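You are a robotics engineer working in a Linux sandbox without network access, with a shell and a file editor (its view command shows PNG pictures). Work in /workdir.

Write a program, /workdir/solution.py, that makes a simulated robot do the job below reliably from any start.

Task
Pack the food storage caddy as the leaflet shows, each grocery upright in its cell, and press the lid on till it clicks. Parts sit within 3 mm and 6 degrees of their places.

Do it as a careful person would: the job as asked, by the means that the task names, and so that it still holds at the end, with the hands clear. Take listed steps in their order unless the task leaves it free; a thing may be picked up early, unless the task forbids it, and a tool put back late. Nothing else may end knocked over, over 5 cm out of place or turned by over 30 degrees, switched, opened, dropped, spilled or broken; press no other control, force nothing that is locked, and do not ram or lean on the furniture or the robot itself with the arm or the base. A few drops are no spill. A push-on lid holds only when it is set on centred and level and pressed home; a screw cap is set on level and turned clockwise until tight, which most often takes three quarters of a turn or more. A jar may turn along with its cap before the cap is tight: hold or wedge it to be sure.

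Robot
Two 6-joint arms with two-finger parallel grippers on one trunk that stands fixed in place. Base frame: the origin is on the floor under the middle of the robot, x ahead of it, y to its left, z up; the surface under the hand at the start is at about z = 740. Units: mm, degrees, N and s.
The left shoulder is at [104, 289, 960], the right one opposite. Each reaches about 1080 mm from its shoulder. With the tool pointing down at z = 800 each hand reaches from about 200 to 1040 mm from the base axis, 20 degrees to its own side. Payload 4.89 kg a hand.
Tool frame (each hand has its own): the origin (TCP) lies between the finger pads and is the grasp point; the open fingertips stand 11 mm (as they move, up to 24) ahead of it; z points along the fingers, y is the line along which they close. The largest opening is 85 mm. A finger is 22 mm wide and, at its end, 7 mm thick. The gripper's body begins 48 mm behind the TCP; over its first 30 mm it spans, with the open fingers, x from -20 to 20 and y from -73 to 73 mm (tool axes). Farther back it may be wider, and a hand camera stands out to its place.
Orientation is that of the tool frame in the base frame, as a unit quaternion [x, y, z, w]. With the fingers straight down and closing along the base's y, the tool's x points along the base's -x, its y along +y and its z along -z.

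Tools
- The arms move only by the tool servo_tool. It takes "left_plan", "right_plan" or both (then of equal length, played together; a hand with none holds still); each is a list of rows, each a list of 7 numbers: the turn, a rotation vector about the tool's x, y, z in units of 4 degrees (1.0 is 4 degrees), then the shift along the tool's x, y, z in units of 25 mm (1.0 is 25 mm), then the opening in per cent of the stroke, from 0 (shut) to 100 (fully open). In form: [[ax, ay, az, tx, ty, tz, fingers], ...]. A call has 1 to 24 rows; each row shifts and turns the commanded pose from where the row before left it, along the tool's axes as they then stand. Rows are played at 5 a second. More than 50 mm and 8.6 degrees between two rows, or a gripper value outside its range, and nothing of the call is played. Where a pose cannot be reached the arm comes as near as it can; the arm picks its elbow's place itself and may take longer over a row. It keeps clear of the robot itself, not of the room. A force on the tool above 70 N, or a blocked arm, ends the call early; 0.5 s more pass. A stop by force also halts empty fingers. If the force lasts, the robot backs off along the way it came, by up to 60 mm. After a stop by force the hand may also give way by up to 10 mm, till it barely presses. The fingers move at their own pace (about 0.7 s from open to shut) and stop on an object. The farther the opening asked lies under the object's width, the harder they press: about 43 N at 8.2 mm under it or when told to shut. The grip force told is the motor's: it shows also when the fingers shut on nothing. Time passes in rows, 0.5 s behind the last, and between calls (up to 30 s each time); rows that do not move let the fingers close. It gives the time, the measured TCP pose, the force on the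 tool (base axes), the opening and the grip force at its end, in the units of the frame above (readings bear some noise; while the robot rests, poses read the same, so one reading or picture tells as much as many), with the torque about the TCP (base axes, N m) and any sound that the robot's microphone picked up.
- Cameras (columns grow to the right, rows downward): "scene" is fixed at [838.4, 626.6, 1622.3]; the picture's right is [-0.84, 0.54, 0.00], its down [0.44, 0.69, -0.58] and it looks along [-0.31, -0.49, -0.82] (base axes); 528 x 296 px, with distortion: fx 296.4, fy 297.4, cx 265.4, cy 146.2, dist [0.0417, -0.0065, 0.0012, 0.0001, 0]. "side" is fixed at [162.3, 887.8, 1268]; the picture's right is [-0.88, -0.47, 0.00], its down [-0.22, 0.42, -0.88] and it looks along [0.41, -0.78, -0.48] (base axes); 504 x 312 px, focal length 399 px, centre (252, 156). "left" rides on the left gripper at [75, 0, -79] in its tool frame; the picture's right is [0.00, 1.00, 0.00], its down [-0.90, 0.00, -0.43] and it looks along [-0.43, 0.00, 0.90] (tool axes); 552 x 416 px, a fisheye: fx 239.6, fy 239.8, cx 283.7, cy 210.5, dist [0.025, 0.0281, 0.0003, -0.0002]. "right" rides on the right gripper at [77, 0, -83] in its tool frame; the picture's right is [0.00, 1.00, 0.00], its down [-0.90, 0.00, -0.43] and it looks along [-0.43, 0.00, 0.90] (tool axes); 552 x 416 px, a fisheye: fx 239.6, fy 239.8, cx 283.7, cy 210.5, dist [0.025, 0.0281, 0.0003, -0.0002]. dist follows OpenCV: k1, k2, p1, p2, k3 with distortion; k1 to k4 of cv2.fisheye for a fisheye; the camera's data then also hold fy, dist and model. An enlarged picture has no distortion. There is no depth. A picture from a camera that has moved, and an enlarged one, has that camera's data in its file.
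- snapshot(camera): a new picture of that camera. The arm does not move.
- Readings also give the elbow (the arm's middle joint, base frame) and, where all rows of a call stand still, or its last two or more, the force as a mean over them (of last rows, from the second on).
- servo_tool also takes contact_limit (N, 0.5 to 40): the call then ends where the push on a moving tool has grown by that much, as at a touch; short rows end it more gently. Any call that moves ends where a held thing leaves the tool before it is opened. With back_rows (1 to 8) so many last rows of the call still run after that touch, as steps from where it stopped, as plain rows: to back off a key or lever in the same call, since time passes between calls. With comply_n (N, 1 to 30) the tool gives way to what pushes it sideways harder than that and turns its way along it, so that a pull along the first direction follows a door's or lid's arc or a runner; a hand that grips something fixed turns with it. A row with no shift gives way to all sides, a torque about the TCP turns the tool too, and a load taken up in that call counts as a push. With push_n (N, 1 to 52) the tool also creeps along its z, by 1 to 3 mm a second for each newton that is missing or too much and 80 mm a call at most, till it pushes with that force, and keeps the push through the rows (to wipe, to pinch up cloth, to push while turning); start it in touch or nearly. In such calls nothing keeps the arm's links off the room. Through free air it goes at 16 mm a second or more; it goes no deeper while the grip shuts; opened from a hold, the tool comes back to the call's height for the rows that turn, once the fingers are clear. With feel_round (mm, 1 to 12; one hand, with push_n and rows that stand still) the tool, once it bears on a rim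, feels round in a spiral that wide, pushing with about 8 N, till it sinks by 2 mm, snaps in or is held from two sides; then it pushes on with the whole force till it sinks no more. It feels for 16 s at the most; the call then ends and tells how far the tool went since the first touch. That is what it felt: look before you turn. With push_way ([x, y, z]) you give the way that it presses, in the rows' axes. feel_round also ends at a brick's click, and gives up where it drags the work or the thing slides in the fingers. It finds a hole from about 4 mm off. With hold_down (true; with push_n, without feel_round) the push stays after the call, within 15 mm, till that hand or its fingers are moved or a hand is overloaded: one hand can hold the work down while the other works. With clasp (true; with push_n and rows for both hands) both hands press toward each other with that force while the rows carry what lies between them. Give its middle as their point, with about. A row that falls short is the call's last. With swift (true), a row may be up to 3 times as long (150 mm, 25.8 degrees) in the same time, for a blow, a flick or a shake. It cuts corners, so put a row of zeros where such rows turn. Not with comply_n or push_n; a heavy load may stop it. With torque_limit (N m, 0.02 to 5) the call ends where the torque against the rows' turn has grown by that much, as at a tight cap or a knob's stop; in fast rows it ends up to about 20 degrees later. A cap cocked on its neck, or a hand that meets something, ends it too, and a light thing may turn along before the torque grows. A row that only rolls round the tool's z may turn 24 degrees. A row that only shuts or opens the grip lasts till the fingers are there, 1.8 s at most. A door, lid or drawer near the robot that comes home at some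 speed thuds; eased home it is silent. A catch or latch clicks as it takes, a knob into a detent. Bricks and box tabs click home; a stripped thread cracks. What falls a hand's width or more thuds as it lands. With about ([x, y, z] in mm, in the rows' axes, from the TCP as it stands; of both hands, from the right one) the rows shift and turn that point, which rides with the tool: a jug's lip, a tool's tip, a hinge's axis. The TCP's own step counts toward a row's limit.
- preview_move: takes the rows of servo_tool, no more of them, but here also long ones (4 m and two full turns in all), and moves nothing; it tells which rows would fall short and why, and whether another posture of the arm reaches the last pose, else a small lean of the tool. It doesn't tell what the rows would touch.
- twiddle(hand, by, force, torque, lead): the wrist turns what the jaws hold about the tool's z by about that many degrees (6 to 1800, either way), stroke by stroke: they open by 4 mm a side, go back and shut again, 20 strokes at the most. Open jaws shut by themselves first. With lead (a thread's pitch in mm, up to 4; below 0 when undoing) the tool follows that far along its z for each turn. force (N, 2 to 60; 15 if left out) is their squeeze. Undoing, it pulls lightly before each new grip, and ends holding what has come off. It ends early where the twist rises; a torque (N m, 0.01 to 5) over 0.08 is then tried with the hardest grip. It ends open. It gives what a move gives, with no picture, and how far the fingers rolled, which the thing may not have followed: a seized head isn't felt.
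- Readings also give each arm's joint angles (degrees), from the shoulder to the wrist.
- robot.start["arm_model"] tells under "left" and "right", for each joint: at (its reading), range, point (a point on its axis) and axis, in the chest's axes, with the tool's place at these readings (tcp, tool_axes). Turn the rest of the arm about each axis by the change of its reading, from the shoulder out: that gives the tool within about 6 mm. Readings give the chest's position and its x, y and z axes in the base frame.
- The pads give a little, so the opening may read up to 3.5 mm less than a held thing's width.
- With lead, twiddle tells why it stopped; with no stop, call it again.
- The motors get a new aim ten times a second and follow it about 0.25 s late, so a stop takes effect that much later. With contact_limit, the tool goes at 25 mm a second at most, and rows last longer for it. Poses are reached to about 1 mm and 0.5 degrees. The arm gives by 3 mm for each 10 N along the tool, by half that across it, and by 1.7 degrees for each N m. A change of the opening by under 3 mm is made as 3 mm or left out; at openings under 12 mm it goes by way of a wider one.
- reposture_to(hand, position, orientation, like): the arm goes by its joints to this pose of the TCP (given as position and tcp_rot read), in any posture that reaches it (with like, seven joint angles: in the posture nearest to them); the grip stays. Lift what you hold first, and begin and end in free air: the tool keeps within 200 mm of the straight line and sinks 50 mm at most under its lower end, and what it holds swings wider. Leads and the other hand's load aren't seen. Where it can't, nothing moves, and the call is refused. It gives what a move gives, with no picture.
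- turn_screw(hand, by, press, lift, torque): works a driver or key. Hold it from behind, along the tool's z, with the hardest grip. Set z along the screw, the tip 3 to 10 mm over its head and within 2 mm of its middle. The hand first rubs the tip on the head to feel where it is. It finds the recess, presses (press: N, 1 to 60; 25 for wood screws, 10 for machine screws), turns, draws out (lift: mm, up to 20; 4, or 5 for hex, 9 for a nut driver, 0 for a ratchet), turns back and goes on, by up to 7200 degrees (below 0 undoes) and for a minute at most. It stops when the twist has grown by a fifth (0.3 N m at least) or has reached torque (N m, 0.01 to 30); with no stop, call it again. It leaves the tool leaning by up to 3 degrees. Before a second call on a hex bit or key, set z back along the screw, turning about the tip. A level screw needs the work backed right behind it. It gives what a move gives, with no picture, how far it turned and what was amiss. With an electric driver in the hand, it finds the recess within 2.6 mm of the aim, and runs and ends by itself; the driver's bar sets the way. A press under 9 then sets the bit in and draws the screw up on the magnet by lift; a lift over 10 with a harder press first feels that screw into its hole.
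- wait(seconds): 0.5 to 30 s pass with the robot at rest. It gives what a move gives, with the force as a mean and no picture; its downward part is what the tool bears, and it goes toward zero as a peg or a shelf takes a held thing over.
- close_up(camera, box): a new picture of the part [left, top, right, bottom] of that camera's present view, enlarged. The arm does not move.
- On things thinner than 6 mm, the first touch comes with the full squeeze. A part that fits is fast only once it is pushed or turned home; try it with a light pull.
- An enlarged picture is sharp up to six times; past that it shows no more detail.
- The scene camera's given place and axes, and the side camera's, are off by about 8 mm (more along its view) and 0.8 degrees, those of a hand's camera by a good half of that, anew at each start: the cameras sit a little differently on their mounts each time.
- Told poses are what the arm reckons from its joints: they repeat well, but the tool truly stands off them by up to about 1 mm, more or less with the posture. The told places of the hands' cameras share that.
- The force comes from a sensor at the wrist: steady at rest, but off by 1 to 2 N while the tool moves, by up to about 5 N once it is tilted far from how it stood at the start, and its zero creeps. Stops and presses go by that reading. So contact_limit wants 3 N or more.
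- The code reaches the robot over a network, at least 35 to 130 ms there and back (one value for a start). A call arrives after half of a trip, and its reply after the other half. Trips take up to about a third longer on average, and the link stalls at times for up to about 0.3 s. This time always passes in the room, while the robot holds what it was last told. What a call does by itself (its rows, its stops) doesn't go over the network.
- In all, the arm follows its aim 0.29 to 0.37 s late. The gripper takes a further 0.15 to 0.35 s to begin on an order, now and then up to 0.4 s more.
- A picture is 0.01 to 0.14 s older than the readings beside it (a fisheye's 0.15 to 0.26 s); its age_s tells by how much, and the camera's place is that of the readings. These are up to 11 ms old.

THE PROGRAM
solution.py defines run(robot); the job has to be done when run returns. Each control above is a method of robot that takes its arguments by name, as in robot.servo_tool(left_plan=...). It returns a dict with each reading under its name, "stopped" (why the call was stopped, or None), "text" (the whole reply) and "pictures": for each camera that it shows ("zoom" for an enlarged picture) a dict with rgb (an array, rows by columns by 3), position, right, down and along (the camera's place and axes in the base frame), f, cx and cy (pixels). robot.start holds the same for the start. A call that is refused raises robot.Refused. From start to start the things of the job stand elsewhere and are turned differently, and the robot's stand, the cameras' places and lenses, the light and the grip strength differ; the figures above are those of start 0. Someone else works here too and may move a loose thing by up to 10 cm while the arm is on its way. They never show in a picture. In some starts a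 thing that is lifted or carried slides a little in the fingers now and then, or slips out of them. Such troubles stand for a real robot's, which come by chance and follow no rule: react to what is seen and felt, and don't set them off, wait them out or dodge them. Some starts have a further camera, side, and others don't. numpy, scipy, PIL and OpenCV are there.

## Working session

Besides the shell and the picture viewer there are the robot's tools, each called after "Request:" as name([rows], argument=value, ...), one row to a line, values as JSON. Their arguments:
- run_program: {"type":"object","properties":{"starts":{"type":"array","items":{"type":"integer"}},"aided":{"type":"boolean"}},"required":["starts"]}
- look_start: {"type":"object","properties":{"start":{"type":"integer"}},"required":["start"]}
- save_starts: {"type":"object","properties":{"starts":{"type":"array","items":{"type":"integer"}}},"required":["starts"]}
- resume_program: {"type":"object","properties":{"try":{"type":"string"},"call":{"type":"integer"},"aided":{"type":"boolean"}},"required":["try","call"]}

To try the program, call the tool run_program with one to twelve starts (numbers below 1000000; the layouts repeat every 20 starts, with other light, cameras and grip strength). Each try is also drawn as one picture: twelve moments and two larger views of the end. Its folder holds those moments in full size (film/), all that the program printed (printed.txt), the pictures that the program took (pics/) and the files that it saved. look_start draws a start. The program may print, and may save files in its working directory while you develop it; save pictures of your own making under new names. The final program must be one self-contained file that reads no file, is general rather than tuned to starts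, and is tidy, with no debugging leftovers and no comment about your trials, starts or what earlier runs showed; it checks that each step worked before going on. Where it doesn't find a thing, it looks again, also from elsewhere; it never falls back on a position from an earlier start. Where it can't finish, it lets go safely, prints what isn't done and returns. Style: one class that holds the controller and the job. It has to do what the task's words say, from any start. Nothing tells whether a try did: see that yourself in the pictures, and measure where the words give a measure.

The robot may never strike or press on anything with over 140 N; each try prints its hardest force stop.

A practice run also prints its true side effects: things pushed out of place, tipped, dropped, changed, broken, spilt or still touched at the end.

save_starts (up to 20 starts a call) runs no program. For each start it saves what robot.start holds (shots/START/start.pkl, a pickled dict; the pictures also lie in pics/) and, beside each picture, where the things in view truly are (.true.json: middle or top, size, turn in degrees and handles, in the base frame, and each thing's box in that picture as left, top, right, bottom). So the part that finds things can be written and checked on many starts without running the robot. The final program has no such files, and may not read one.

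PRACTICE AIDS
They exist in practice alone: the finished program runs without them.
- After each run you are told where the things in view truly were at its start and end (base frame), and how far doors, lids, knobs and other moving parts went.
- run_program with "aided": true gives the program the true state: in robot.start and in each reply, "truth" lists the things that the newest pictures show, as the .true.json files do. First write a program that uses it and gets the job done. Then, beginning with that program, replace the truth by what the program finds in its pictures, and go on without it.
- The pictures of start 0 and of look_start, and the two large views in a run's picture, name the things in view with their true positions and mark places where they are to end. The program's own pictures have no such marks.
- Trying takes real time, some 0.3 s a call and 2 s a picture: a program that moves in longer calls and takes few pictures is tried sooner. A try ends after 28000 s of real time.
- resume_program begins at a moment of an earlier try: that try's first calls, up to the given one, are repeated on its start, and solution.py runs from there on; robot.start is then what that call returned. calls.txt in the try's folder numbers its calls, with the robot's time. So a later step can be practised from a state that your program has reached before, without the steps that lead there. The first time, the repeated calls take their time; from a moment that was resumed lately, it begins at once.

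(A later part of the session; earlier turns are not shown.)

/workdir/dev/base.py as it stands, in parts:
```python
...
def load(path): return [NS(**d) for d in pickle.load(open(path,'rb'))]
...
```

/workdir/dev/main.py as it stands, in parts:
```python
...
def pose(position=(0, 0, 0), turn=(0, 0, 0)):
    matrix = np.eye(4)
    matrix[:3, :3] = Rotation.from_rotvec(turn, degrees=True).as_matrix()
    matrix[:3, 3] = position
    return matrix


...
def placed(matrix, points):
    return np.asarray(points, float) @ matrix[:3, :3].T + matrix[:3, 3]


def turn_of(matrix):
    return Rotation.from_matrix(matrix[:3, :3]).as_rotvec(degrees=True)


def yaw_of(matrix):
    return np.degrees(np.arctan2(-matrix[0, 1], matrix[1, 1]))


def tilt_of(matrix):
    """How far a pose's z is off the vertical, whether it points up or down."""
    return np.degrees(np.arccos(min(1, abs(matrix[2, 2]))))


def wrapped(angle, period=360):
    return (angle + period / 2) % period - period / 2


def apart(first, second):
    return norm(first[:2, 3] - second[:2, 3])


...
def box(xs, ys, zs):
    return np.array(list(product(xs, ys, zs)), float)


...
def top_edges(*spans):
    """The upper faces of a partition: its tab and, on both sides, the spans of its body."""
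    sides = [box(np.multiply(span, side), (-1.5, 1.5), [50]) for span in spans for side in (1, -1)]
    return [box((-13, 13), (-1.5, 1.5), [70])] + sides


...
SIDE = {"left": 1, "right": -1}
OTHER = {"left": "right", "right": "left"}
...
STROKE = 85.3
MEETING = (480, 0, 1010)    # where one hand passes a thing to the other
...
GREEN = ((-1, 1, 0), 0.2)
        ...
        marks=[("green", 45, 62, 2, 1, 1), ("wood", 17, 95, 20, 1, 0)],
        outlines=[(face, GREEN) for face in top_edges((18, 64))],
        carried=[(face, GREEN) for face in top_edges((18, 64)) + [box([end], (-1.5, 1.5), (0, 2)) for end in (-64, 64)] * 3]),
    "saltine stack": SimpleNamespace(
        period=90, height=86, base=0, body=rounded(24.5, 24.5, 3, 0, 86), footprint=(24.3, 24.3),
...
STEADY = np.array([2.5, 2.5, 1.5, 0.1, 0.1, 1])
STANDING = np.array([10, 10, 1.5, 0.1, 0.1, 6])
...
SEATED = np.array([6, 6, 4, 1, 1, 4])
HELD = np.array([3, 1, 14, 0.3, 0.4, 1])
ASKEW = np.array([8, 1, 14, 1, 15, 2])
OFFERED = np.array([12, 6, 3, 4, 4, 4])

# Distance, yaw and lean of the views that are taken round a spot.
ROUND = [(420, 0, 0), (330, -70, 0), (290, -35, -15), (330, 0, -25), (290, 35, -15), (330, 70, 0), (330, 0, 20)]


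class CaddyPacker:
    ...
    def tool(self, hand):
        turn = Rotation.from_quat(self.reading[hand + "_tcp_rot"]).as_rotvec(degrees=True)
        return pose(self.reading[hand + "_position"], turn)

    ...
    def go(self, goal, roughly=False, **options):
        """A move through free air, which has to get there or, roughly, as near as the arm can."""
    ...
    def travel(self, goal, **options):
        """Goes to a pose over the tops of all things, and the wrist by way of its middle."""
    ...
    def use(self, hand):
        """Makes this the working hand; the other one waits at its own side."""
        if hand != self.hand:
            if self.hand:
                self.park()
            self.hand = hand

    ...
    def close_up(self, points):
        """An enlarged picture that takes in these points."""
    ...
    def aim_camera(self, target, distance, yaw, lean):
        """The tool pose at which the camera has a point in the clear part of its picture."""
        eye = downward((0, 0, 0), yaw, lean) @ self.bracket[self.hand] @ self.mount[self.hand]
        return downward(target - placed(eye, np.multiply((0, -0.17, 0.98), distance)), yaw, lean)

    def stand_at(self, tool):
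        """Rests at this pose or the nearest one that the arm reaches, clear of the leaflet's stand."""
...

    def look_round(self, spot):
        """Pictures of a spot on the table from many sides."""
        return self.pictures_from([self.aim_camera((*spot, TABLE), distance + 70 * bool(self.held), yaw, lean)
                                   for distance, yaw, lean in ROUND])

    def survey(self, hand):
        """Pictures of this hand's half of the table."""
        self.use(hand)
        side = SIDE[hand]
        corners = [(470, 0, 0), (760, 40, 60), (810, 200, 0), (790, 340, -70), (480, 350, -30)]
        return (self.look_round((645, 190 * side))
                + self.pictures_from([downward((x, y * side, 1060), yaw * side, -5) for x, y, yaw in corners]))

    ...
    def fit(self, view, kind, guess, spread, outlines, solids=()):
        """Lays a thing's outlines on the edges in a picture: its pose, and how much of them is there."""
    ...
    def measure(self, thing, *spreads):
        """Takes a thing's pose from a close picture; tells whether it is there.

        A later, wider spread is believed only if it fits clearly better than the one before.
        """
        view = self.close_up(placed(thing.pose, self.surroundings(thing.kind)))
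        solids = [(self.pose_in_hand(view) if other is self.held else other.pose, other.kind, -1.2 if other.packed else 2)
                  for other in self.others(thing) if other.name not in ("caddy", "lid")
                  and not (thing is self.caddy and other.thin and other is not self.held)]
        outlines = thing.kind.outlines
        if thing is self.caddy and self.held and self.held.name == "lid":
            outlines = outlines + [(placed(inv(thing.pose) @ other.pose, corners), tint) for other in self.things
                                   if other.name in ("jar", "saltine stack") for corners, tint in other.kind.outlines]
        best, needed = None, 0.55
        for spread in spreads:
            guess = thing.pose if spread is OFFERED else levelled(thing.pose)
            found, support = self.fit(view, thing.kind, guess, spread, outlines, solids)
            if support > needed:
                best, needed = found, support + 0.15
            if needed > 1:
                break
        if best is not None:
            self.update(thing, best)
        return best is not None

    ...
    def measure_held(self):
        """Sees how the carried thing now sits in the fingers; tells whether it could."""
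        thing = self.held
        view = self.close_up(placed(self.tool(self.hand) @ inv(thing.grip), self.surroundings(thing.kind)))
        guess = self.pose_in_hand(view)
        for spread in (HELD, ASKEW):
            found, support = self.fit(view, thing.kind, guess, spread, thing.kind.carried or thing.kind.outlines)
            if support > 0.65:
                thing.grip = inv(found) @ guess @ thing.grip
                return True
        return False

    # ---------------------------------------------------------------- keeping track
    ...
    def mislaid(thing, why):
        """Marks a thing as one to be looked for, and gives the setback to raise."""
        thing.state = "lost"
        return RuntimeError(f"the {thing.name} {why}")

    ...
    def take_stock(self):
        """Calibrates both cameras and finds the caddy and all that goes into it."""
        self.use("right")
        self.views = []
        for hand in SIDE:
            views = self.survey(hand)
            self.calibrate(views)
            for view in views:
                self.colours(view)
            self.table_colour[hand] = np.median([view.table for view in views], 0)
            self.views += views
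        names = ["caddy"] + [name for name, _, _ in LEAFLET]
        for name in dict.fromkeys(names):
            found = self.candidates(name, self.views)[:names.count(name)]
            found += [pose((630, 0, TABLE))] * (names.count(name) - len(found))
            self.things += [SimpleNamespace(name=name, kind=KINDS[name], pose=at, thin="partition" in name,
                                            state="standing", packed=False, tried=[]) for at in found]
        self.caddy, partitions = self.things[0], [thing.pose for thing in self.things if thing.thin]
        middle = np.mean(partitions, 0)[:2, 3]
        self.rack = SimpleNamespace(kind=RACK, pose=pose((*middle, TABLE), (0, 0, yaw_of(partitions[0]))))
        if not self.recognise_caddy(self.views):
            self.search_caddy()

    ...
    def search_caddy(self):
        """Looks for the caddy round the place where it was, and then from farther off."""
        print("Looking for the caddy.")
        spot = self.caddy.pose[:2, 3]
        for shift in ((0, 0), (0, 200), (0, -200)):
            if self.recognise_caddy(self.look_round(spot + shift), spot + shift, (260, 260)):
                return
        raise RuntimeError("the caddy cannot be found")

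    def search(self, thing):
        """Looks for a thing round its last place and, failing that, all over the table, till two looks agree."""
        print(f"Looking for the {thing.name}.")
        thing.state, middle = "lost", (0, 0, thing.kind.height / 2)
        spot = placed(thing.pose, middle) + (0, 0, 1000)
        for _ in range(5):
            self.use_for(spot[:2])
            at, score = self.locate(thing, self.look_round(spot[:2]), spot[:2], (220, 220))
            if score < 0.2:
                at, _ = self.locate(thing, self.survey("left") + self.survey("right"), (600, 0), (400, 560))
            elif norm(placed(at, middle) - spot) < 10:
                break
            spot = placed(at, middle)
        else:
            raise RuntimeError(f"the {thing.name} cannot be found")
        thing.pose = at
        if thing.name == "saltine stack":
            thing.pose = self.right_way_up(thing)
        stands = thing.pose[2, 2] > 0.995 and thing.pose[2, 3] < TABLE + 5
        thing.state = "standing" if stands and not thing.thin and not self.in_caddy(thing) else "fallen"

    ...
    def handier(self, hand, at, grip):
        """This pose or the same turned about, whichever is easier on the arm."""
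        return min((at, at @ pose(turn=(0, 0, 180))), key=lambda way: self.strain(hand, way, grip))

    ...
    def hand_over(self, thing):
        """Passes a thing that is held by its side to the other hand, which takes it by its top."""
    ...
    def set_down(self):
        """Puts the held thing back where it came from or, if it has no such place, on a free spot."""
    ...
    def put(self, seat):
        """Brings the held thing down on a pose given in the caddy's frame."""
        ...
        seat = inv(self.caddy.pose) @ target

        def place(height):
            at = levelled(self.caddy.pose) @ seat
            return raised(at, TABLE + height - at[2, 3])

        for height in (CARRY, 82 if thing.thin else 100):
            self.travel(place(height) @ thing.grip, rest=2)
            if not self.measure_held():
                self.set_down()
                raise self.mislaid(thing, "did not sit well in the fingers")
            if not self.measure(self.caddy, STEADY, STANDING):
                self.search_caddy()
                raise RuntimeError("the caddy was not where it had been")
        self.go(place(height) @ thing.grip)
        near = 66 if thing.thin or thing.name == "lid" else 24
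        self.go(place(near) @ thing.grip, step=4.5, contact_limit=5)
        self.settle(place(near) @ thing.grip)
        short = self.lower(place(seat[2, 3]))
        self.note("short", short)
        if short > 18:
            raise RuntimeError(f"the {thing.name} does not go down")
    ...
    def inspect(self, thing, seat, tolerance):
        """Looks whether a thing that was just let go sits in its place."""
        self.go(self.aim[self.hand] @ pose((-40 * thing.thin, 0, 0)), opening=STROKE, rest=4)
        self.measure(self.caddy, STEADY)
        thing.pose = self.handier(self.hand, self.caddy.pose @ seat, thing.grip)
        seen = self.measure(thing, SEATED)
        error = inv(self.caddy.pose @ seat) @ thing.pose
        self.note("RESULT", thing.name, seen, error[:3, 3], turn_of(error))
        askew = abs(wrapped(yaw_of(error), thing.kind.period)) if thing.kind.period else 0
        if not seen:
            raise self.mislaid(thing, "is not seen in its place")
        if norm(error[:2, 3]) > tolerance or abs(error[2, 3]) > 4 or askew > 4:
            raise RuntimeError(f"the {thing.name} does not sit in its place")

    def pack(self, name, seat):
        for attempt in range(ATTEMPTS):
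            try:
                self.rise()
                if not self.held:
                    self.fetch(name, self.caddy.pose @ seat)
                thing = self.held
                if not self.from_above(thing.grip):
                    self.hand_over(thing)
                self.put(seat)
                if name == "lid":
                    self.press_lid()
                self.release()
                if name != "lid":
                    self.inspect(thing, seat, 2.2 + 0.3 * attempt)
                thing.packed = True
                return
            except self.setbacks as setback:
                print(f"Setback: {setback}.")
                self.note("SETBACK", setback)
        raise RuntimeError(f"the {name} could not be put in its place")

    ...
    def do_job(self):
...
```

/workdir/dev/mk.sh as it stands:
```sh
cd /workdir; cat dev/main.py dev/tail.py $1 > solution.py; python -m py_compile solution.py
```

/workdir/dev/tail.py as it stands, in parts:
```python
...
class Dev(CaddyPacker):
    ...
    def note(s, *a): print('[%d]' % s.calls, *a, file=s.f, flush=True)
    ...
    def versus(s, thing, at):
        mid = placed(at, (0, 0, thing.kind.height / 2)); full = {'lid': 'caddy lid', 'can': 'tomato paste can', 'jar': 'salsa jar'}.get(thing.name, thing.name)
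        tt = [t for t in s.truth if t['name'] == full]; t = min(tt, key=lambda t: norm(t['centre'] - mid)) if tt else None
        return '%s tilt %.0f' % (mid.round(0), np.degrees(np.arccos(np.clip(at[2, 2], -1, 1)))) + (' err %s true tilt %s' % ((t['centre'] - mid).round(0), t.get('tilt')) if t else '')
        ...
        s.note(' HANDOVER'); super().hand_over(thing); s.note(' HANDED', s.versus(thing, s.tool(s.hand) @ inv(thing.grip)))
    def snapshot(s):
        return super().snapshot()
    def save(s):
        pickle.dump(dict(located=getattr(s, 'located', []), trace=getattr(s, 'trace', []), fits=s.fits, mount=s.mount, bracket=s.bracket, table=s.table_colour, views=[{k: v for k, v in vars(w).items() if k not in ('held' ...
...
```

View /workdir/v/b.png

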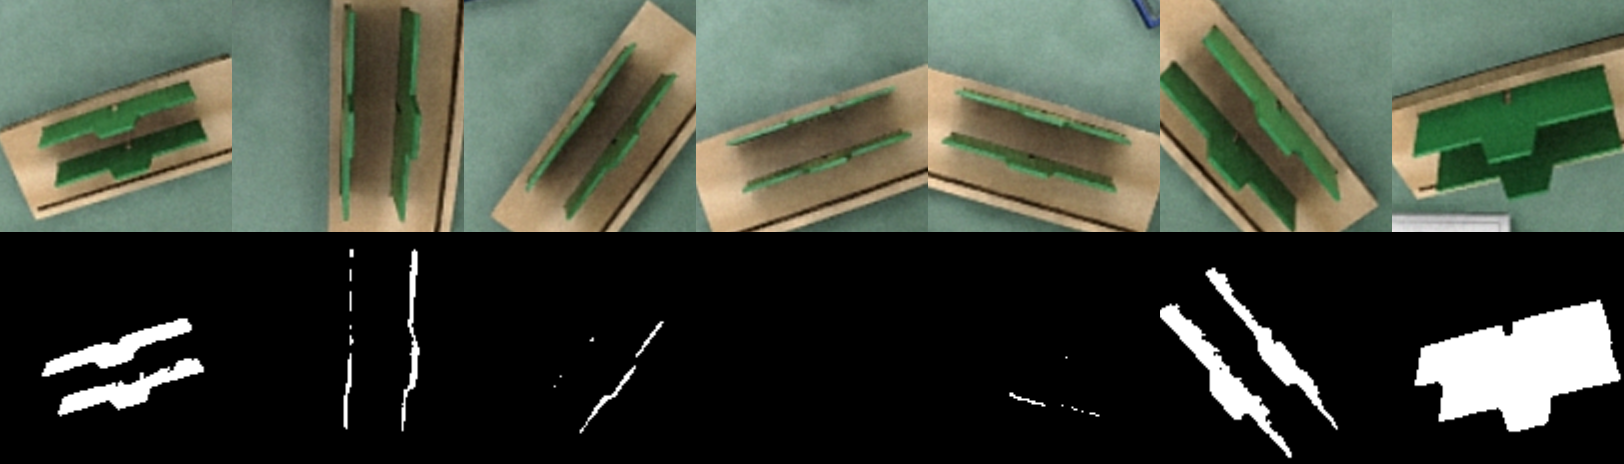

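View /workdir/v/a.png

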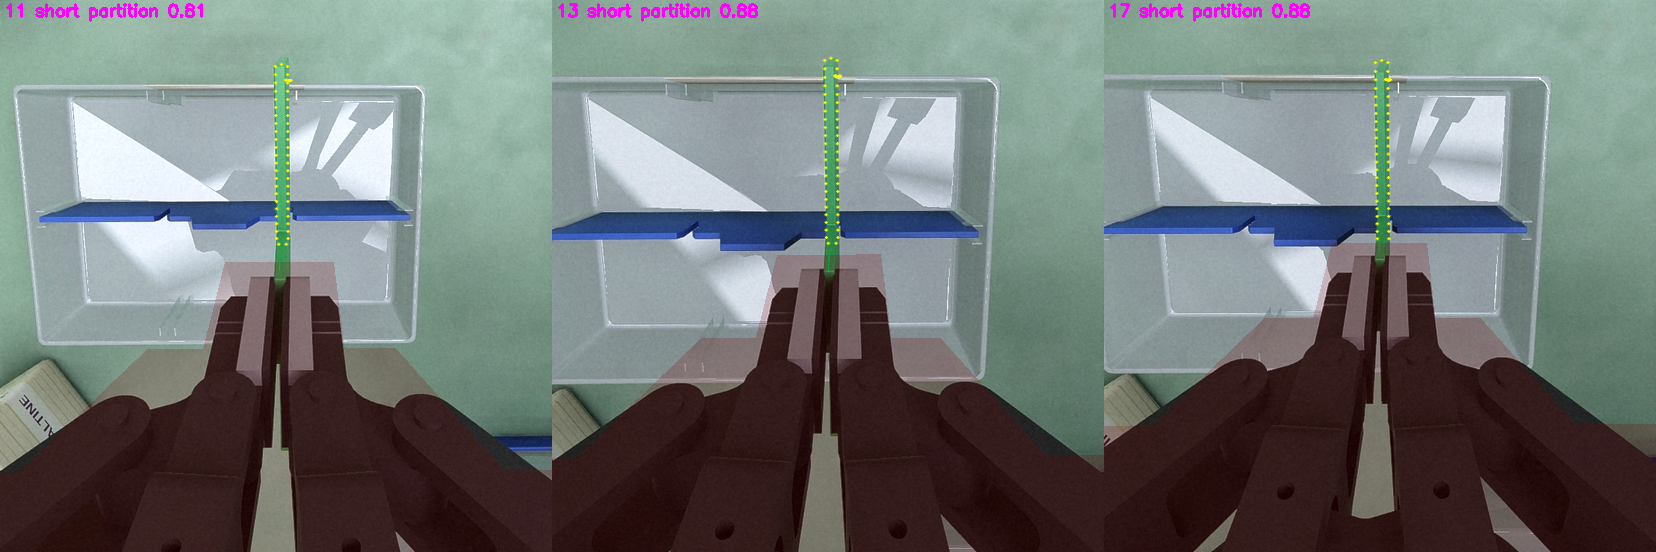

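```bash
cd /workdir && grep -h 'partition HELD' runs/010_*/log.txt runs/016_*/log.txt runs/017_start{3,16,18,19,20,22,23,24,25,26}/log.txt | python -c "
import sys,re,numpy as np
R=[]
for l in sys.stdin:
    m=re.search(r'(\w+) partition HELD sup (\S+) d \[(.*?)\] \[(.*?)\].*tool\) \[(.*?)\] yaw (\S+) tilt (\S+)',l)
    if m: R.append((m[1],float(m[2]),np.array(m[3].split(),float),np.array(m[5].split(),float),float(m[7])))
for n in ('long','short'):
    A=[r for r in R if r[0]==n]; print(n,len(A),'sup',np.percentile([r[1] for r in A],(0,5,25,50)),'tilts',np.bincount([int(r[4]) for r in A]))
    for r in A:
        if abs(r[2][2])>2.5 or r[4]>1 or abs(r[3]).max()>2.5: print('  ',r[1:])
"; cat /tmp/bash_jobs.1000/a69781c9d284/stdout
```

```text
long 48 sup [0.94 0.94 0.95 0.96] tilts [44  4]
   (0.96, array([0.1, 0.8, 2.9]), array([ 0.2, -0.1,  2.5]), 0.0)
   (0.96, array([ 0.3,  0. , -4.9]), array([ 0.3,  0.4, -0.5]), 0.0)
   (0.96, array([ 0.5,  0. , -5.5]), array([ 0.3,  0.1, -0. ]), 0.0)
   (0.96, array([ 0.1, -0. , -2.8]), array([-0.5, -0.1, -3.2]), 0.0)
   (0.97, array([-0. , -0.1, -0.4]), array([ 0.2,  0.4, -3.5]), 0.0)
   (0.94, array([-0.5,  0. , -3.5]), array([ 0.1,  0.1, -1.6]), 0.0)
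   (0.94, array([-0.4,  0.2, -2.6]), array([-0.6, -0.5, -2.5]), 0.0)
   (0.95, array([0. , 0. , 0.2]), array([-0.6,  0.2, -2.7]), 0.0)
short 91 sup [0.68  0.835 0.875 0.88 ] tilts [69 20  2]
   (0.77, array([0.2, 0.6, 6.5]), array([ 0.7, -1.3,  5.7]), 0.0)
   (0.81, array([2.2, 0.3, 1. ]), array([ 2.9, -1.7, 16.8]), 1.0)
   (0.83, array([ 0.3,  0.1, -0.2]), array([ 4.1, -1.4, 16.7]), 1.0)
   (0.86, array([0.3, 0.7, 8.4]), array([-0.1, -1.8,  7.5]), 1.0)
   (0.9, array([-0.4,  0.2,  5.5]), array([-0.5, -1.5, 12.8]), 1.0)
   (0.89, array([-0.1,  0.1,  2. ]), array([ 0.5, -1.6,  3.4]), 1.0)
   (0.84, array([0.2, 0.5, 3.9]), array([ 0.7, -0.7,  4.6]), 1.0)
   (0.84, array([-0.1,  0.2,  3.7]), array([ 0.1, -0.6,  7.5]), 1.0)
   (0.85, array([ 0.2,  0.6, -0.2]), array([ 0.2, -0.6,  7.7]), 0.0)
   (0.84, array([-0. ,  0.1,  2.3]), array([-0.4, -0.3, 10. ]), 0.0)
   (0.88, array([0.5, 0.2, 3. ]), array([-0.4, -0.8,  2. ]), 0.0)
   (0.86, array([-0.1,  0. ,  1.7]), array([ 0.1, -0.1,  4.2]), 0.0)
   (0.85, array([-0.2,  0.1,  2.2]), array([-0.2, -0.2,  4. ]), 0.0)
   (0.89, array([-0.1,  0. , -3. ]), array([-0.3, -1. , -2.8]), 0.0)
   (0.88, array([-0.1, -0.1, -0.1]), array([ 0.5, -0.8, -3.2]), 0.0)
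   (0.89, array([ 0.1, -0.1, -0.4]), array([ 0.6, -0.6, -3.4]), 0.0)
   (0.89, array([ 0. ,  0. , -1.2]), array([ 0.9, -0.1, -3.2]), 0.0)
   (0.89, array([ 0.6,  0. , -3.1]), array([0.4, 0.2, 0.7]), 1.0)
   (0.89, array([ 0.4,  0.1, -7.9]), array([-0.1,  0.2, -1.4]), 0.0)
   (0.9, array([ 0.1,  0.1, -1.7]), array([ 0.5, -0. , -2.8]), 0.0)
   (0.87, array([-0. , -0. ,  0.2]), array([-0.1, -0.1, -2.6]), 0.0)
   (0.9, array([-0.1,  0. , -3.1]), array([ 0.5, -0.1, -2.9]), 0.0)
   (0.89, array([-0. , -0. , -1.1]), array([ 0.1,  0.1, -3.2]), 0.0)
   (0.84, array([-0.1,  0. ,  1. ]), array([ 0.3, -0.3,  2.9]), 0.0)
   (0.68, array([0.8, 0.3, 3.2]), array([-0.7,  0. ,  1.9]), 0.0)
   (0.69, array([-0.6,  0.3,  7.2]), array([-0.7, -0.7,  8.7]), 0.0)
   (0.88, array([-0.4,  0.1,  3.1]), array([ 0. , -1.1,  5. ]), 0.0)
   (0.88, array([0.1, 0.4, 2.6]), array([ 0.5, -0.2,  1. ]), 0.0)
   (0.88, array([-0.3,  0.1,  3.1]), array([ 0. , -0.3,  4.4]), 0.0)
   (0.88, array([ 0.1, -0.1,  9.1]), array([-0.8, -0.1,  7.8]), 0.0)
   (0.88, array([-0.2, -0.1,  2.5]), array([-0.6,  0.2, 10. ]), 0.0)
   (0.88, array([-0.3, -0.1,  8.3]), array([-0.8, -0.4,  7.6]), 1.0)
   (0.88, array([-0.1, -0.1,  2.7]), array([ 0. ,  0.4, 10.1]), 0.0)
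   (0.88, array([-0.2, -0.2,  2.6]), array([0.6, 0.2, 7.2]), 0.0)
   (0.88, array([-0.2, -0. , -1. ]), array([0.1, 0. , 9.4]), 0.0)
   (0.91, array([-0.4, -0.1,  4.7]), array([-0.3,  0. ,  4.4]), 0.0)
   (0.9, array([-0.3, -0.1,  2.3]), array([0.2, 0.2, 6.5]), 0.0)
   (0.91, array([-0.1,  0.2, -6.5]), array([ 1. , -0.3, -0.5]), 0.0)
   (0.9, array([ 0.3, -0. , -3. ]), array([ 0.4, -0.5, -3. ]), 0.0)
   (0.91, array([ 0.1,  0.1, -6. ]), array([ 0.7, -0.4, -0.7]), 0.0)
   (0.89, array([ 0.3, -0.4,  1.3]), array([0.1, 0.6, 2.8]), 0.0)
   (0.88, array([-0.1, -0.1,  2.5]), array([-0.6,  1. ,  5.2]), 0.0)
   (0.88, array([-0.3, -0.4,  3.4]), array([0.5, 0.3, 2.6]), 0.0)
   (0.88, array([-0.3, -0.1,  2.7]), array([0. , 1.1, 5.1]), 0.0)
   (0.88, array([1. , 0.2, 0.5]), array([ 0.4, -1. , -2.4]), 2.0)
   (0.88, array([-0. ,  0. ,  0.8]), array([-0.1, -0.2, -2. ]), 2.0)
   (0.88, array([ 0.6,  0.1, -2.1]), array([ 0.7,  0.7, -3.5]), 0.0)
s0 small held 443 median 0.76 >2.5: 0 >4: 0 lost 0 sup p1 0.71 p10 0.80 []
s0 small open 192 median 0.72 >2.5: 2 >4: 0 lost 0 sup p1 0.77 p10 0.85 [('12', 6), ('12', 7)]
s0 big held 443 median 0.78 >2.5: 20 >4: 20 lost 0 sup p1 0.69 p10 0.79 [('12', 3), ('12', 5), ('13', 3), ('13', 5), ('13', 77), ('13', 83)]
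s0 big open 192 median 0.74 >2.5: 4 >4: 3 lost 0 sup p1 0.80 p10 0.85 [('7', 68), ('9', 62), ('12', 7), ('16', 69)]
```

```bash
cd /workdir && grep -E 'FIT|RESULT|short -?[0-9]' runs/017_start20/log.txt | awk -F'[][]' '$2>365 && $2<400' | cut -c1-200; n=$(grep -E 'FIT' runs/017_start20/log.txt | awk -F'[][]' '$2==397' | awk '{print $3}' | tail -1); python dev/sh.py 017_start20 $n $((n-1)); cat /tmp/bash_jobs.1000/a69781c9d284/stdout | tail -n +5
```

```text
[370]  FIT 56 can  sup 0.91 d [ 1.2  1.1 -2.7] [ 0.9 -4.3 -0.3] at [478.9  32.2 977.6] true-est(tool) [-0.5 -0.5  0.1] yaw -0.0 tilt 50
[380]  FIT 57 can HELD sup 0.99 d [ 1.   0.3 -1. ] [-0.1 -0.1 -0. ] at [545.3 193.6 864.2] true-est(tool) [-1.1 -0.1  0.2] yaw -0.0 tilt 0
[381]  FIT 58 caddy  sup 0.96 d [-0.5 -1.  -0.6] [-0.  0.  0.] at [510.2 126.  739.6] true-est(tool) [ 0.1  0.2 -0.4] yaw -0.3 tilt 0
[383]  FIT 59 can HELD sup 0.98 d [0.  0.  0.1] [-0.  -0.1 -0. ] at [543.4 194.1 839.4] true-est(tool) [-0.7 -0.4  0.4] yaw -0.0 tilt 0
[384]  FIT 60 caddy  sup 0.98 d [ 0.1 -0.  -0. ] [-0.  0. -0.] at [510.1 125.9 739.6] true-est(tool) [ 0.   0.2 -0.4] yaw -0.3 tilt 0
[392] short 0.055770127881942244
[396]  FIT 61 caddy  sup 0.98 d [0.2 0.  0.5] [-0.  0. -0.] at [510.2 125.7 740. ] true-est(tool) [-0.1  0.3  0. ] yaw -0.3 tilt 0
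[397]  FIT 62 can  sup 0.54 d [ 1.2  1.  -2.5] [ 0.2  0.2 -0.1] at [543.5 194.4 741.6] true-est(tool) [ 0.1 -0.5 -2.4] yaw -0.0 tilt 0
[397] RESULT can False [0. 0. 0.] [ -0.   0. 180.]
```

View /workdir/v/a.png

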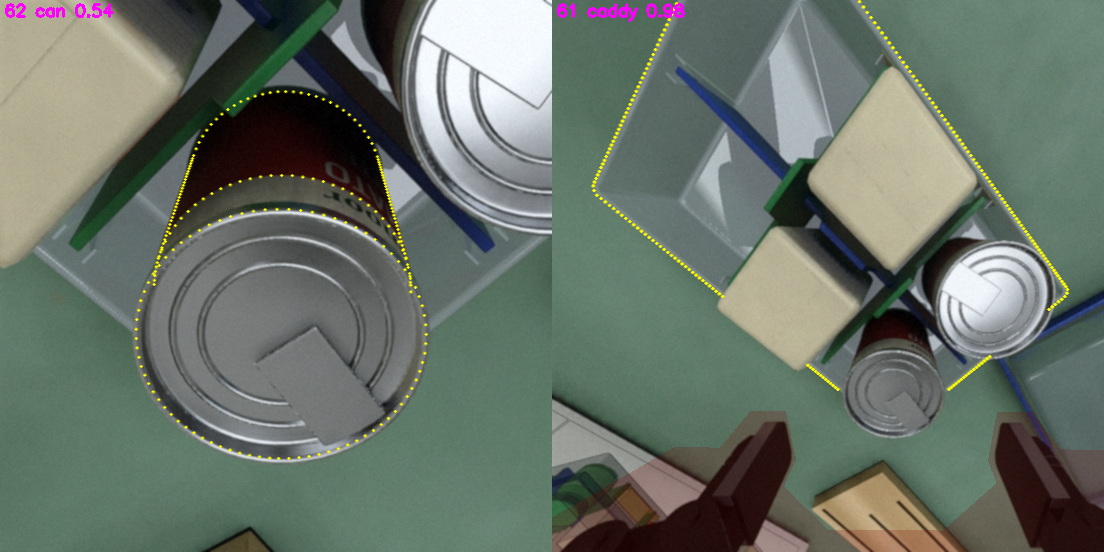

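```bash
cd /workdir && python - <<'EOF'
p='dev/main.py'; s=open(p).read()
def rep(a,b):
    global s
    assert s.count(a)==1,(s.count(a),a)
    s=s.replace(a,b)
rep('''        outlines=[(face, GREEN) for face in top_edges((18, 64))],
        carried=[(face, GREEN) for face in top_edges((18, 64)) + [box([end], (-1.5, 1.5), (0, 2)) for end in (-64, 64)] * 3]),
''','''        outlines=[(face, GREEN) for face in top_edges((18, 64))], carried=None),
''')
rep('''ASKEW = np.array([8, 1, 14, 1, 15, 2])
''','''EDGE_ON = np.array([3, 1, 0.1, 0.3, 0.1, 1])
ASKEW = np.array([8, 1, 14, 1, 15, 2])
FACE_ON = np.array([16, 1, 14, 1, 15, 2])
''')
rep('''# Distance, yaw and lean of the views that are taken round a spot.
ROUND = [(420, 0, 0), (330, -70, 0), (290, -35, -15), (330, 0, -25), (290, 35, -15), (330, 70, 0), (330, 0, 20)]
''','''# Distance, yaw and lean of the views that are taken round a spot.
STEEP = [(420, 0, 0), (330, -70, 0), (290, -35, -15), (330, 0, -25), (290, 35, -15), (330, 70, 0), (330, 0, 20)]
ASLANT = [(420, 0, 0), (330, -80, 20), (300, -40, 10), (330, 0, -35), (300, 40, 10), (330, 80, 20), (330, 0, 25)]
''')
rep('''    def look_round(self, spot):''','''    def look_round(self, spot, views):''')
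rep('''for distance, yaw, lean in ROUND])''','''for distance, yaw, lean in views])''')
rep('''self.look_round((645, 190 * side))''','''self.look_round((645, 190 * side), STEEP)''')
rep('''self.look_round(spot + shift), spot''','''self.look_round(spot + shift, STEEP), spot''')
rep('''self.look_round(spot[:2]), spot[:2]''','''self.look_round(spot[:2], ASLANT), spot[:2]''')
rep('''        for spread in (HELD, ASKEW):
            found, support = self.fit(view, thing.kind, guess, spread, thing.kind.carried or thing.kind.outlines)
            if support > 0.65:
                thing.grip = inv(found) @ guess @ thing.grip
                return True
        return False
''','''        for spread in {"short partition": [EDGE_ON], "long partition": [HELD]}.get(thing.name, [HELD, ASKEW]):
            found, support = self.fit(view, thing.kind, guess, spread, thing.kind.carried or thing.kind.outlines)
            if support > 0.65:
                thing.grip = inv(found) @ guess @ thing.grip
                return True
        return False

    def show_held(self):
        """Has the other hand see how a partition sits in the fingers: its own hand sees only its edge."""
        holder, thing = self.hand, self.held
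        self.travel(self.handier(holder, pose(MEETING), thing.grip) @ thing.grip, rest=2)
        found = guess = self.tool(holder) @ inv(thing.grip)
        self.hand, self.held = OTHER[holder], None
        try:
            self.stand_at(self.aim_camera(placed(guess, (0, 0, 25)), 300, 90 * SIDE[holder], 45))
            view = self.close_up(placed(guess, thing.kind.body * (1.2, 1, 1.4)))
        finally:
            self.use(holder)
            self.held = thing
        faces = [(corners, thing.kind.outlines[0][1]) for _, corners in thing.kind.parts]
        for _ in range(3):
            found, support = self.fit(view, thing.kind, found, FACE_ON, faces)
        if support < 0.55:
            self.set_down()
            raise self.mislaid(thing, "did not sit well in the fingers")
        thing.grip = inv(found) @ guess @ thing.grip
''')
rep('''            if not self.measure_held():
                self.set_down()
                raise self.mislaid(thing, "did not sit well in the fingers")
''','''            if not self.measure_held():
                if not thing.thin:
                    self.set_down()
                    thing.state = "lost"
                raise RuntimeError(f"the {thing.name} does not sit well in the fingers")
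''')
rep('''                    self.hand_over(thing)
                self.put(seat)''','''                    self.hand_over(thing)
                elif thing.thin and attempt:
                    self.show_held()
                self.put(seat)''')
rep('''        thing.state, middle = "lost", (0, 0, thing.kind.height / 2)
''','''        origin, thing.origin, middle = thing.origin, None, (0, 0, thing.kind.height / 2)
        if thing.thin and origin is not None and tilt_of(origin) < 1 and apart(thing.pose, origin) < 20:
            thing.pose, thing.state = origin, "standing"
            return
''')
rep('''state="standing", packed=False, tried=[])''','''state="standing", packed=False, origin=None, tried=[])''')
rep('''        self.go(self.aim[self.hand] @ pose((-40 * thing.thin, 0, 0)), opening=STROKE, rest=4)
        self.measure(self.caddy, STEADY)
        thing.pose = self.handier(self.hand, self.caddy.pose @ seat, thing.grip)
        seen = self.measure(thing, SEATED)
        error = inv(self.caddy.pose @ seat) @ thing.pose
        self.note("RESULT", thing.name, seen, error[:3, 3], turn_of(error))
        askew = abs(wrapped(yaw_of(error), thing.kind.period)) if thing.kind.period else 0
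        if not seen:
            raise self.mislaid(thing, "is not seen in its place")
''','''        for step in ((-30, 0, -45) if thing.thin else (0, 0, 0), (-20, 0, -50)):
            self.go(self.aim[self.hand] @ pose(step), roughly=True, opening=STROKE, rest=4)
            self.measure(self.caddy, STEADY, STANDING)
            thing.pose = self.handier(self.hand, self.caddy.pose @ seat, thing.grip)
            if self.measure(thing, SEATED):
                break
        else:
            raise self.mislaid(thing, "is not seen in its place")
        error = inv(self.caddy.pose @ seat) @ thing.pose
        self.note("RESULT", thing.name, error[:3, 3], turn_of(error))
        askew = abs(wrapped(yaw_of(error), thing.kind.period)) if thing.kind.period else 0
''')
open(p,'w').write(s)
EOF
cat /tmp/bash_jobs.1000/a69781c9d284/stdout | tail -n +5
```

```text
s1 small held 443 median 0.77 >2.5: 1 >4: 1 lost 0 sup p1 0.72 p10 0.80 [('13', 77)]
s1 small open 192 median 0.72 >2.5: 2 >4: 1 lost 0 sup p1 0.77 p10 0.85 [('12', 6), ('12', 7)]
s1 big held 443 median 0.77 >2.5: 3 >4: 3 lost 0 sup p1 0.71 p10 0.80 [('13', 77), ('13', 83), ('7', 5)]
s1 big open 192 median 0.72 >2.5: 1 >4: 0 lost 0 sup p1 0.80 p10 0.85 [('12', 7)]
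```

```bash
cd /workdir && python dev/sh.py 010_start13 77 83 010_start7 5 && python - <<'EOF'
import pickle
for n in ('s0','s1'):
    print([ (r[0][4:],r[1],r[2],round(r[3],1),round(r[4],1),round(r[5],2)) for r in pickle.load(open('/tmp/cad_%s.pkl'%n,'rb')) if (r[0],r[1]) in (('010_start13',77),('010_start13',83),('010_start7',5))])
EOF
```

```text
[('start13', 77, 0, np.float64(0.1), np.float64(-0.2), np.float64(0.64)), ('start13', 77, 1, np.float64(-7.6), np.float64(-0.2), np.float64(0.76)), ('start13', 83, 0, np.float64(0.4), np.float64(0.7), np.float64(0.72)), ('start13', 83, 1, np.float64(-4.8), np.float64(0.7), np.float64(0.69)), ('start7', 5, 0, np.float64(-0.2), np.float64(-0.4), np.float64(0.95)), ('start7', 5, 1, np.float64(-6.4), np.float64(-0.4), np.float64(0.93))]
[('start13', 77, 0, np.float64(-7.6), np.float64(-0.2), np.float64(0.76)), ('start13', 77, 1, np.float64(-7.6), np.float64(-0.2), np.float64(0.76)), ('start13', 83, 0, np.float64(0.4), np.float64(0.7), np.float64(0.72)), ('start13', 83, 1, np.float64(-4.8), np.float64(0.7), np.float64(0.69)), ('start7', 5, 0, np.float64(-0.2), np.float64(-0.4), np.float64(0.95)), ('start7', 5, 1, np.float64(-6.4), np.float64(-0.4), np.float64(0.93))]
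```

View /workdir/v/a.png

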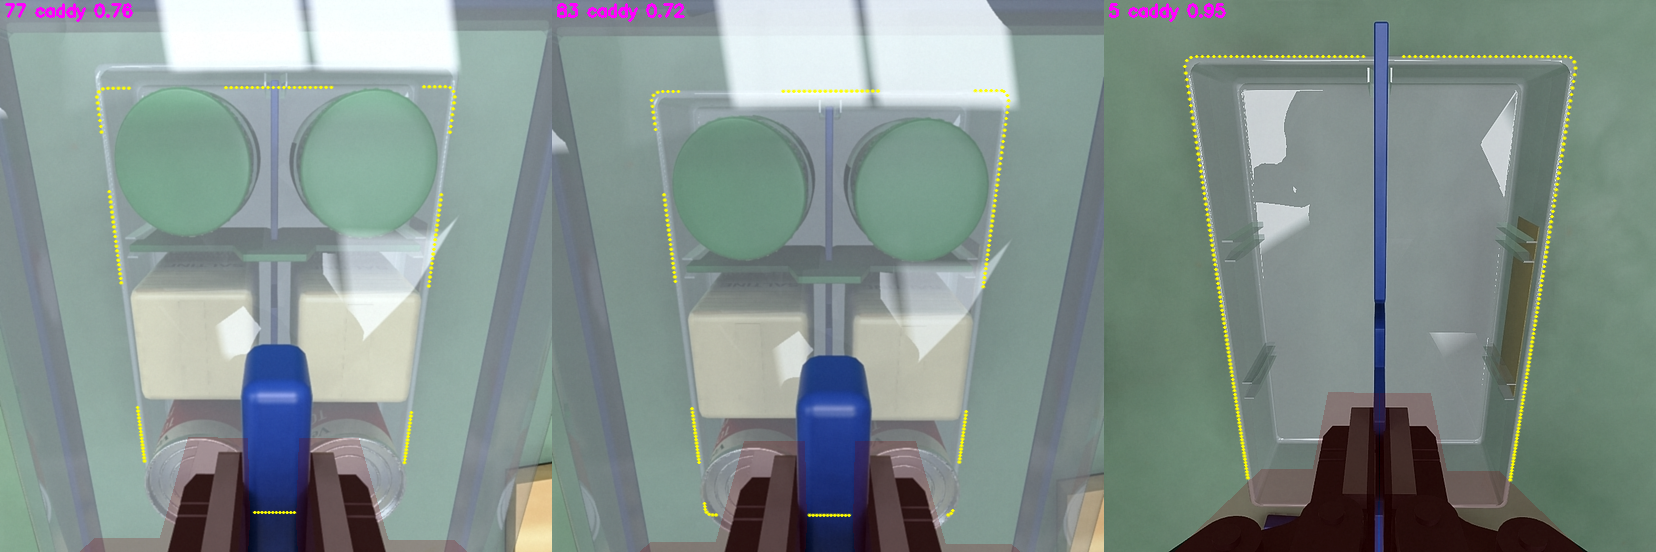

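```bash
cat /tmp/bash_jobs.1000/a69781c9d284/stdout | tail -n +9; top -bn1 | head -12
```

```text
top - 02:29:09 up 15:56,  0 users,  load average: 2.89, 2.85, 2.52
Tasks: 85 total, 3 running, 82 sleep, 0 d-sleep, 0 stopped, 0 zombie
%Cpu(s): 92.9 us,  7.1 sy,  0.0 ni,  0.0 id,  0.0 wa,  0.0 hi,  0.0 si,  0.0 st 
MiB Mem :   3984.7 total,   2363.7 free,    865.8 used,    993.3 buff/cache     
MiB Swap:      0.0 total,      0.0 free,      0.0 used.   3118.9 avail Mem 

  PID USER      PR  NI    VIRT    RES    SHR S  %CPU  %MEM     TIME+ COMMAND
 6672 agent     20   0  905864 338580  21496 R 101.4   8.3  14:40.84 python3.13
 6671 agent     20   0  841336 274036  21488 R  91.7   6.7  14:39.03 python3.13
 4924 root      20   0       0      0      0 I   4.8   0.0   1:29.65 kdamond.0
    1 root      10 -10   66364  13936   9952 S   0.0   0.3   3:27.67 process_a+
    2 root      20   0       0      0      0 S   0.0   0.0   0:00.01 kthreadd
```

```bash
cd /workdir && cat > dev/x_slip.py <<'EOF'

class Slip(Dev):
    most = 14
    ODDS = ODDS if 'ODDS' in globals() else {'partition': 0.6, '': 0.35}
    def __init__(s, robot):
        super().__init__(robot)
        s.rng = np.random.default_rng(int(abs(robot.start['pictures']['scene']['rgb'].astype(int).sum())) + SEED); s.fuse = None
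    def pack(s, name, seat):
        p = next(v for k, v in s.ODDS.items() if k in name)
        s.fuse = int(s.rng.choice([1, 1, 2, 2, 2, 3])) if s.rng.random() < p else None
        s.nsearch = 0; s.most = 5
        super().pack(name, seat)
    def move(s, goal, **kw):
        if s.held and s.fuse is not None and norm(goal[:3, 3] - s.aim[s.hand][:3, 3]) > 10 and 'contact_limit' not in kw:
            s.fuse -= 1
            if s.fuse < 0:
                s.fuse = None; real = s.robot; key = s.hand + '_plan'; wide = min(100, 100 * (s.held.span + 9) / STROKE)
                class Cut:
                    def servo_tool(c, **k):
                        rows = [r for r in k[key] if any(r[:6])]; n = int(s.rng.integers(min(2, len(rows)), len(rows) + 1)); rows = [list(r) for r in rows[:n]]
                        for r in rows[-3:]: r[6] = wide
                        real.servo_tool(**{key: rows + [[0] * 6 + [wide]] * 3})
                        return real.servo_tool(**{key: [[0] * 6 + [k[key][0][6]]] * 4})
                s.robot = Cut(); s.note('SLIP', s.held.name)
                try: return super().move(goal, **kw)
                finally: s.robot = real
        return super().move(goal, **kw)
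def run(robot):
    d = Slip(robot)
    try: d.do_job()
    except Exception: d.note(traceback.format_exc()); print(traceback.format_exc()[-100:])
    d.save()
SEED = 0
EOF
cat > dev/ev.sh <<'EOF'
cd /workdir; for r in "$@"; do echo "== $r $(tail -1 $r/printed.txt | cut -c1-70)"; grep -E 'SETBACK|SEARCHED|Error|SLIP|RETRIEVE|HANDED|SHOWN' $r/log.txt | grep -v 'slipped out' | sed -e 's/partition/p./; s/saltine stack/salt/; s/  */ /g' | cut -c1-130; done
EOF
python - <<'EOF'
p='/workdir/dev/tail.py'; s=open(p).read()
s=s.replace('''    def snapshot(s):
        return super().snapshot()
''','''    def show_held(s):
        before = s.held.grip; super().show_held(); e = before @ inv(s.held.grip)
        s.note(' SHOWN', 'change', e[:3, 3].round(1), turn_of(e).round(1), 'sup %.2f' % s.fits[-1]['sup'], s.versus(s.held, s.tool(s.hand) @ inv(s.held.grip)))
''')
open(p,'w').write(s)
EOF
sleep 200; cat /tmp/bash_jobs.1000/a69781c9d284/stdout | tail -n +9
```

```text
s2 small held 443 median 0.73 >2.5: 0 >4: 0 lost 1 sup p1 0.58 p10 0.65 [('13', 80)]
s2 small open 192 median 0.74 >2.5: 0 >4: 0 lost 0 sup p1 0.57 p10 0.64 []
s2 big held 443 median 0.74 >2.5: 7 >4: 7 lost 1 sup p1 0.58 p10 0.64 [('10', 29), ('11', 37), ('13', 77), ('13', 80), ('13', 83), ('15', 38)]
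s2 big open 192 median 0.76 >2.5: 1 >4: 0 lost 3 sup p1 0.57 p10 0.63 [('7', 68), ('20', 52), ('23', 54), ('24', 57)]
```

```bash
cd /workdir && sed -i 's/best, needed = found, support + 0.15/best, needed = found, support + 0.04/' dev/main.py && sed -i 's/only if it fits clearly better than the one before/only if it fits better than the one before/' dev/main.py && sh dev/mk.sh dev/x_slip.py && echo ok
```

```text
ok
```

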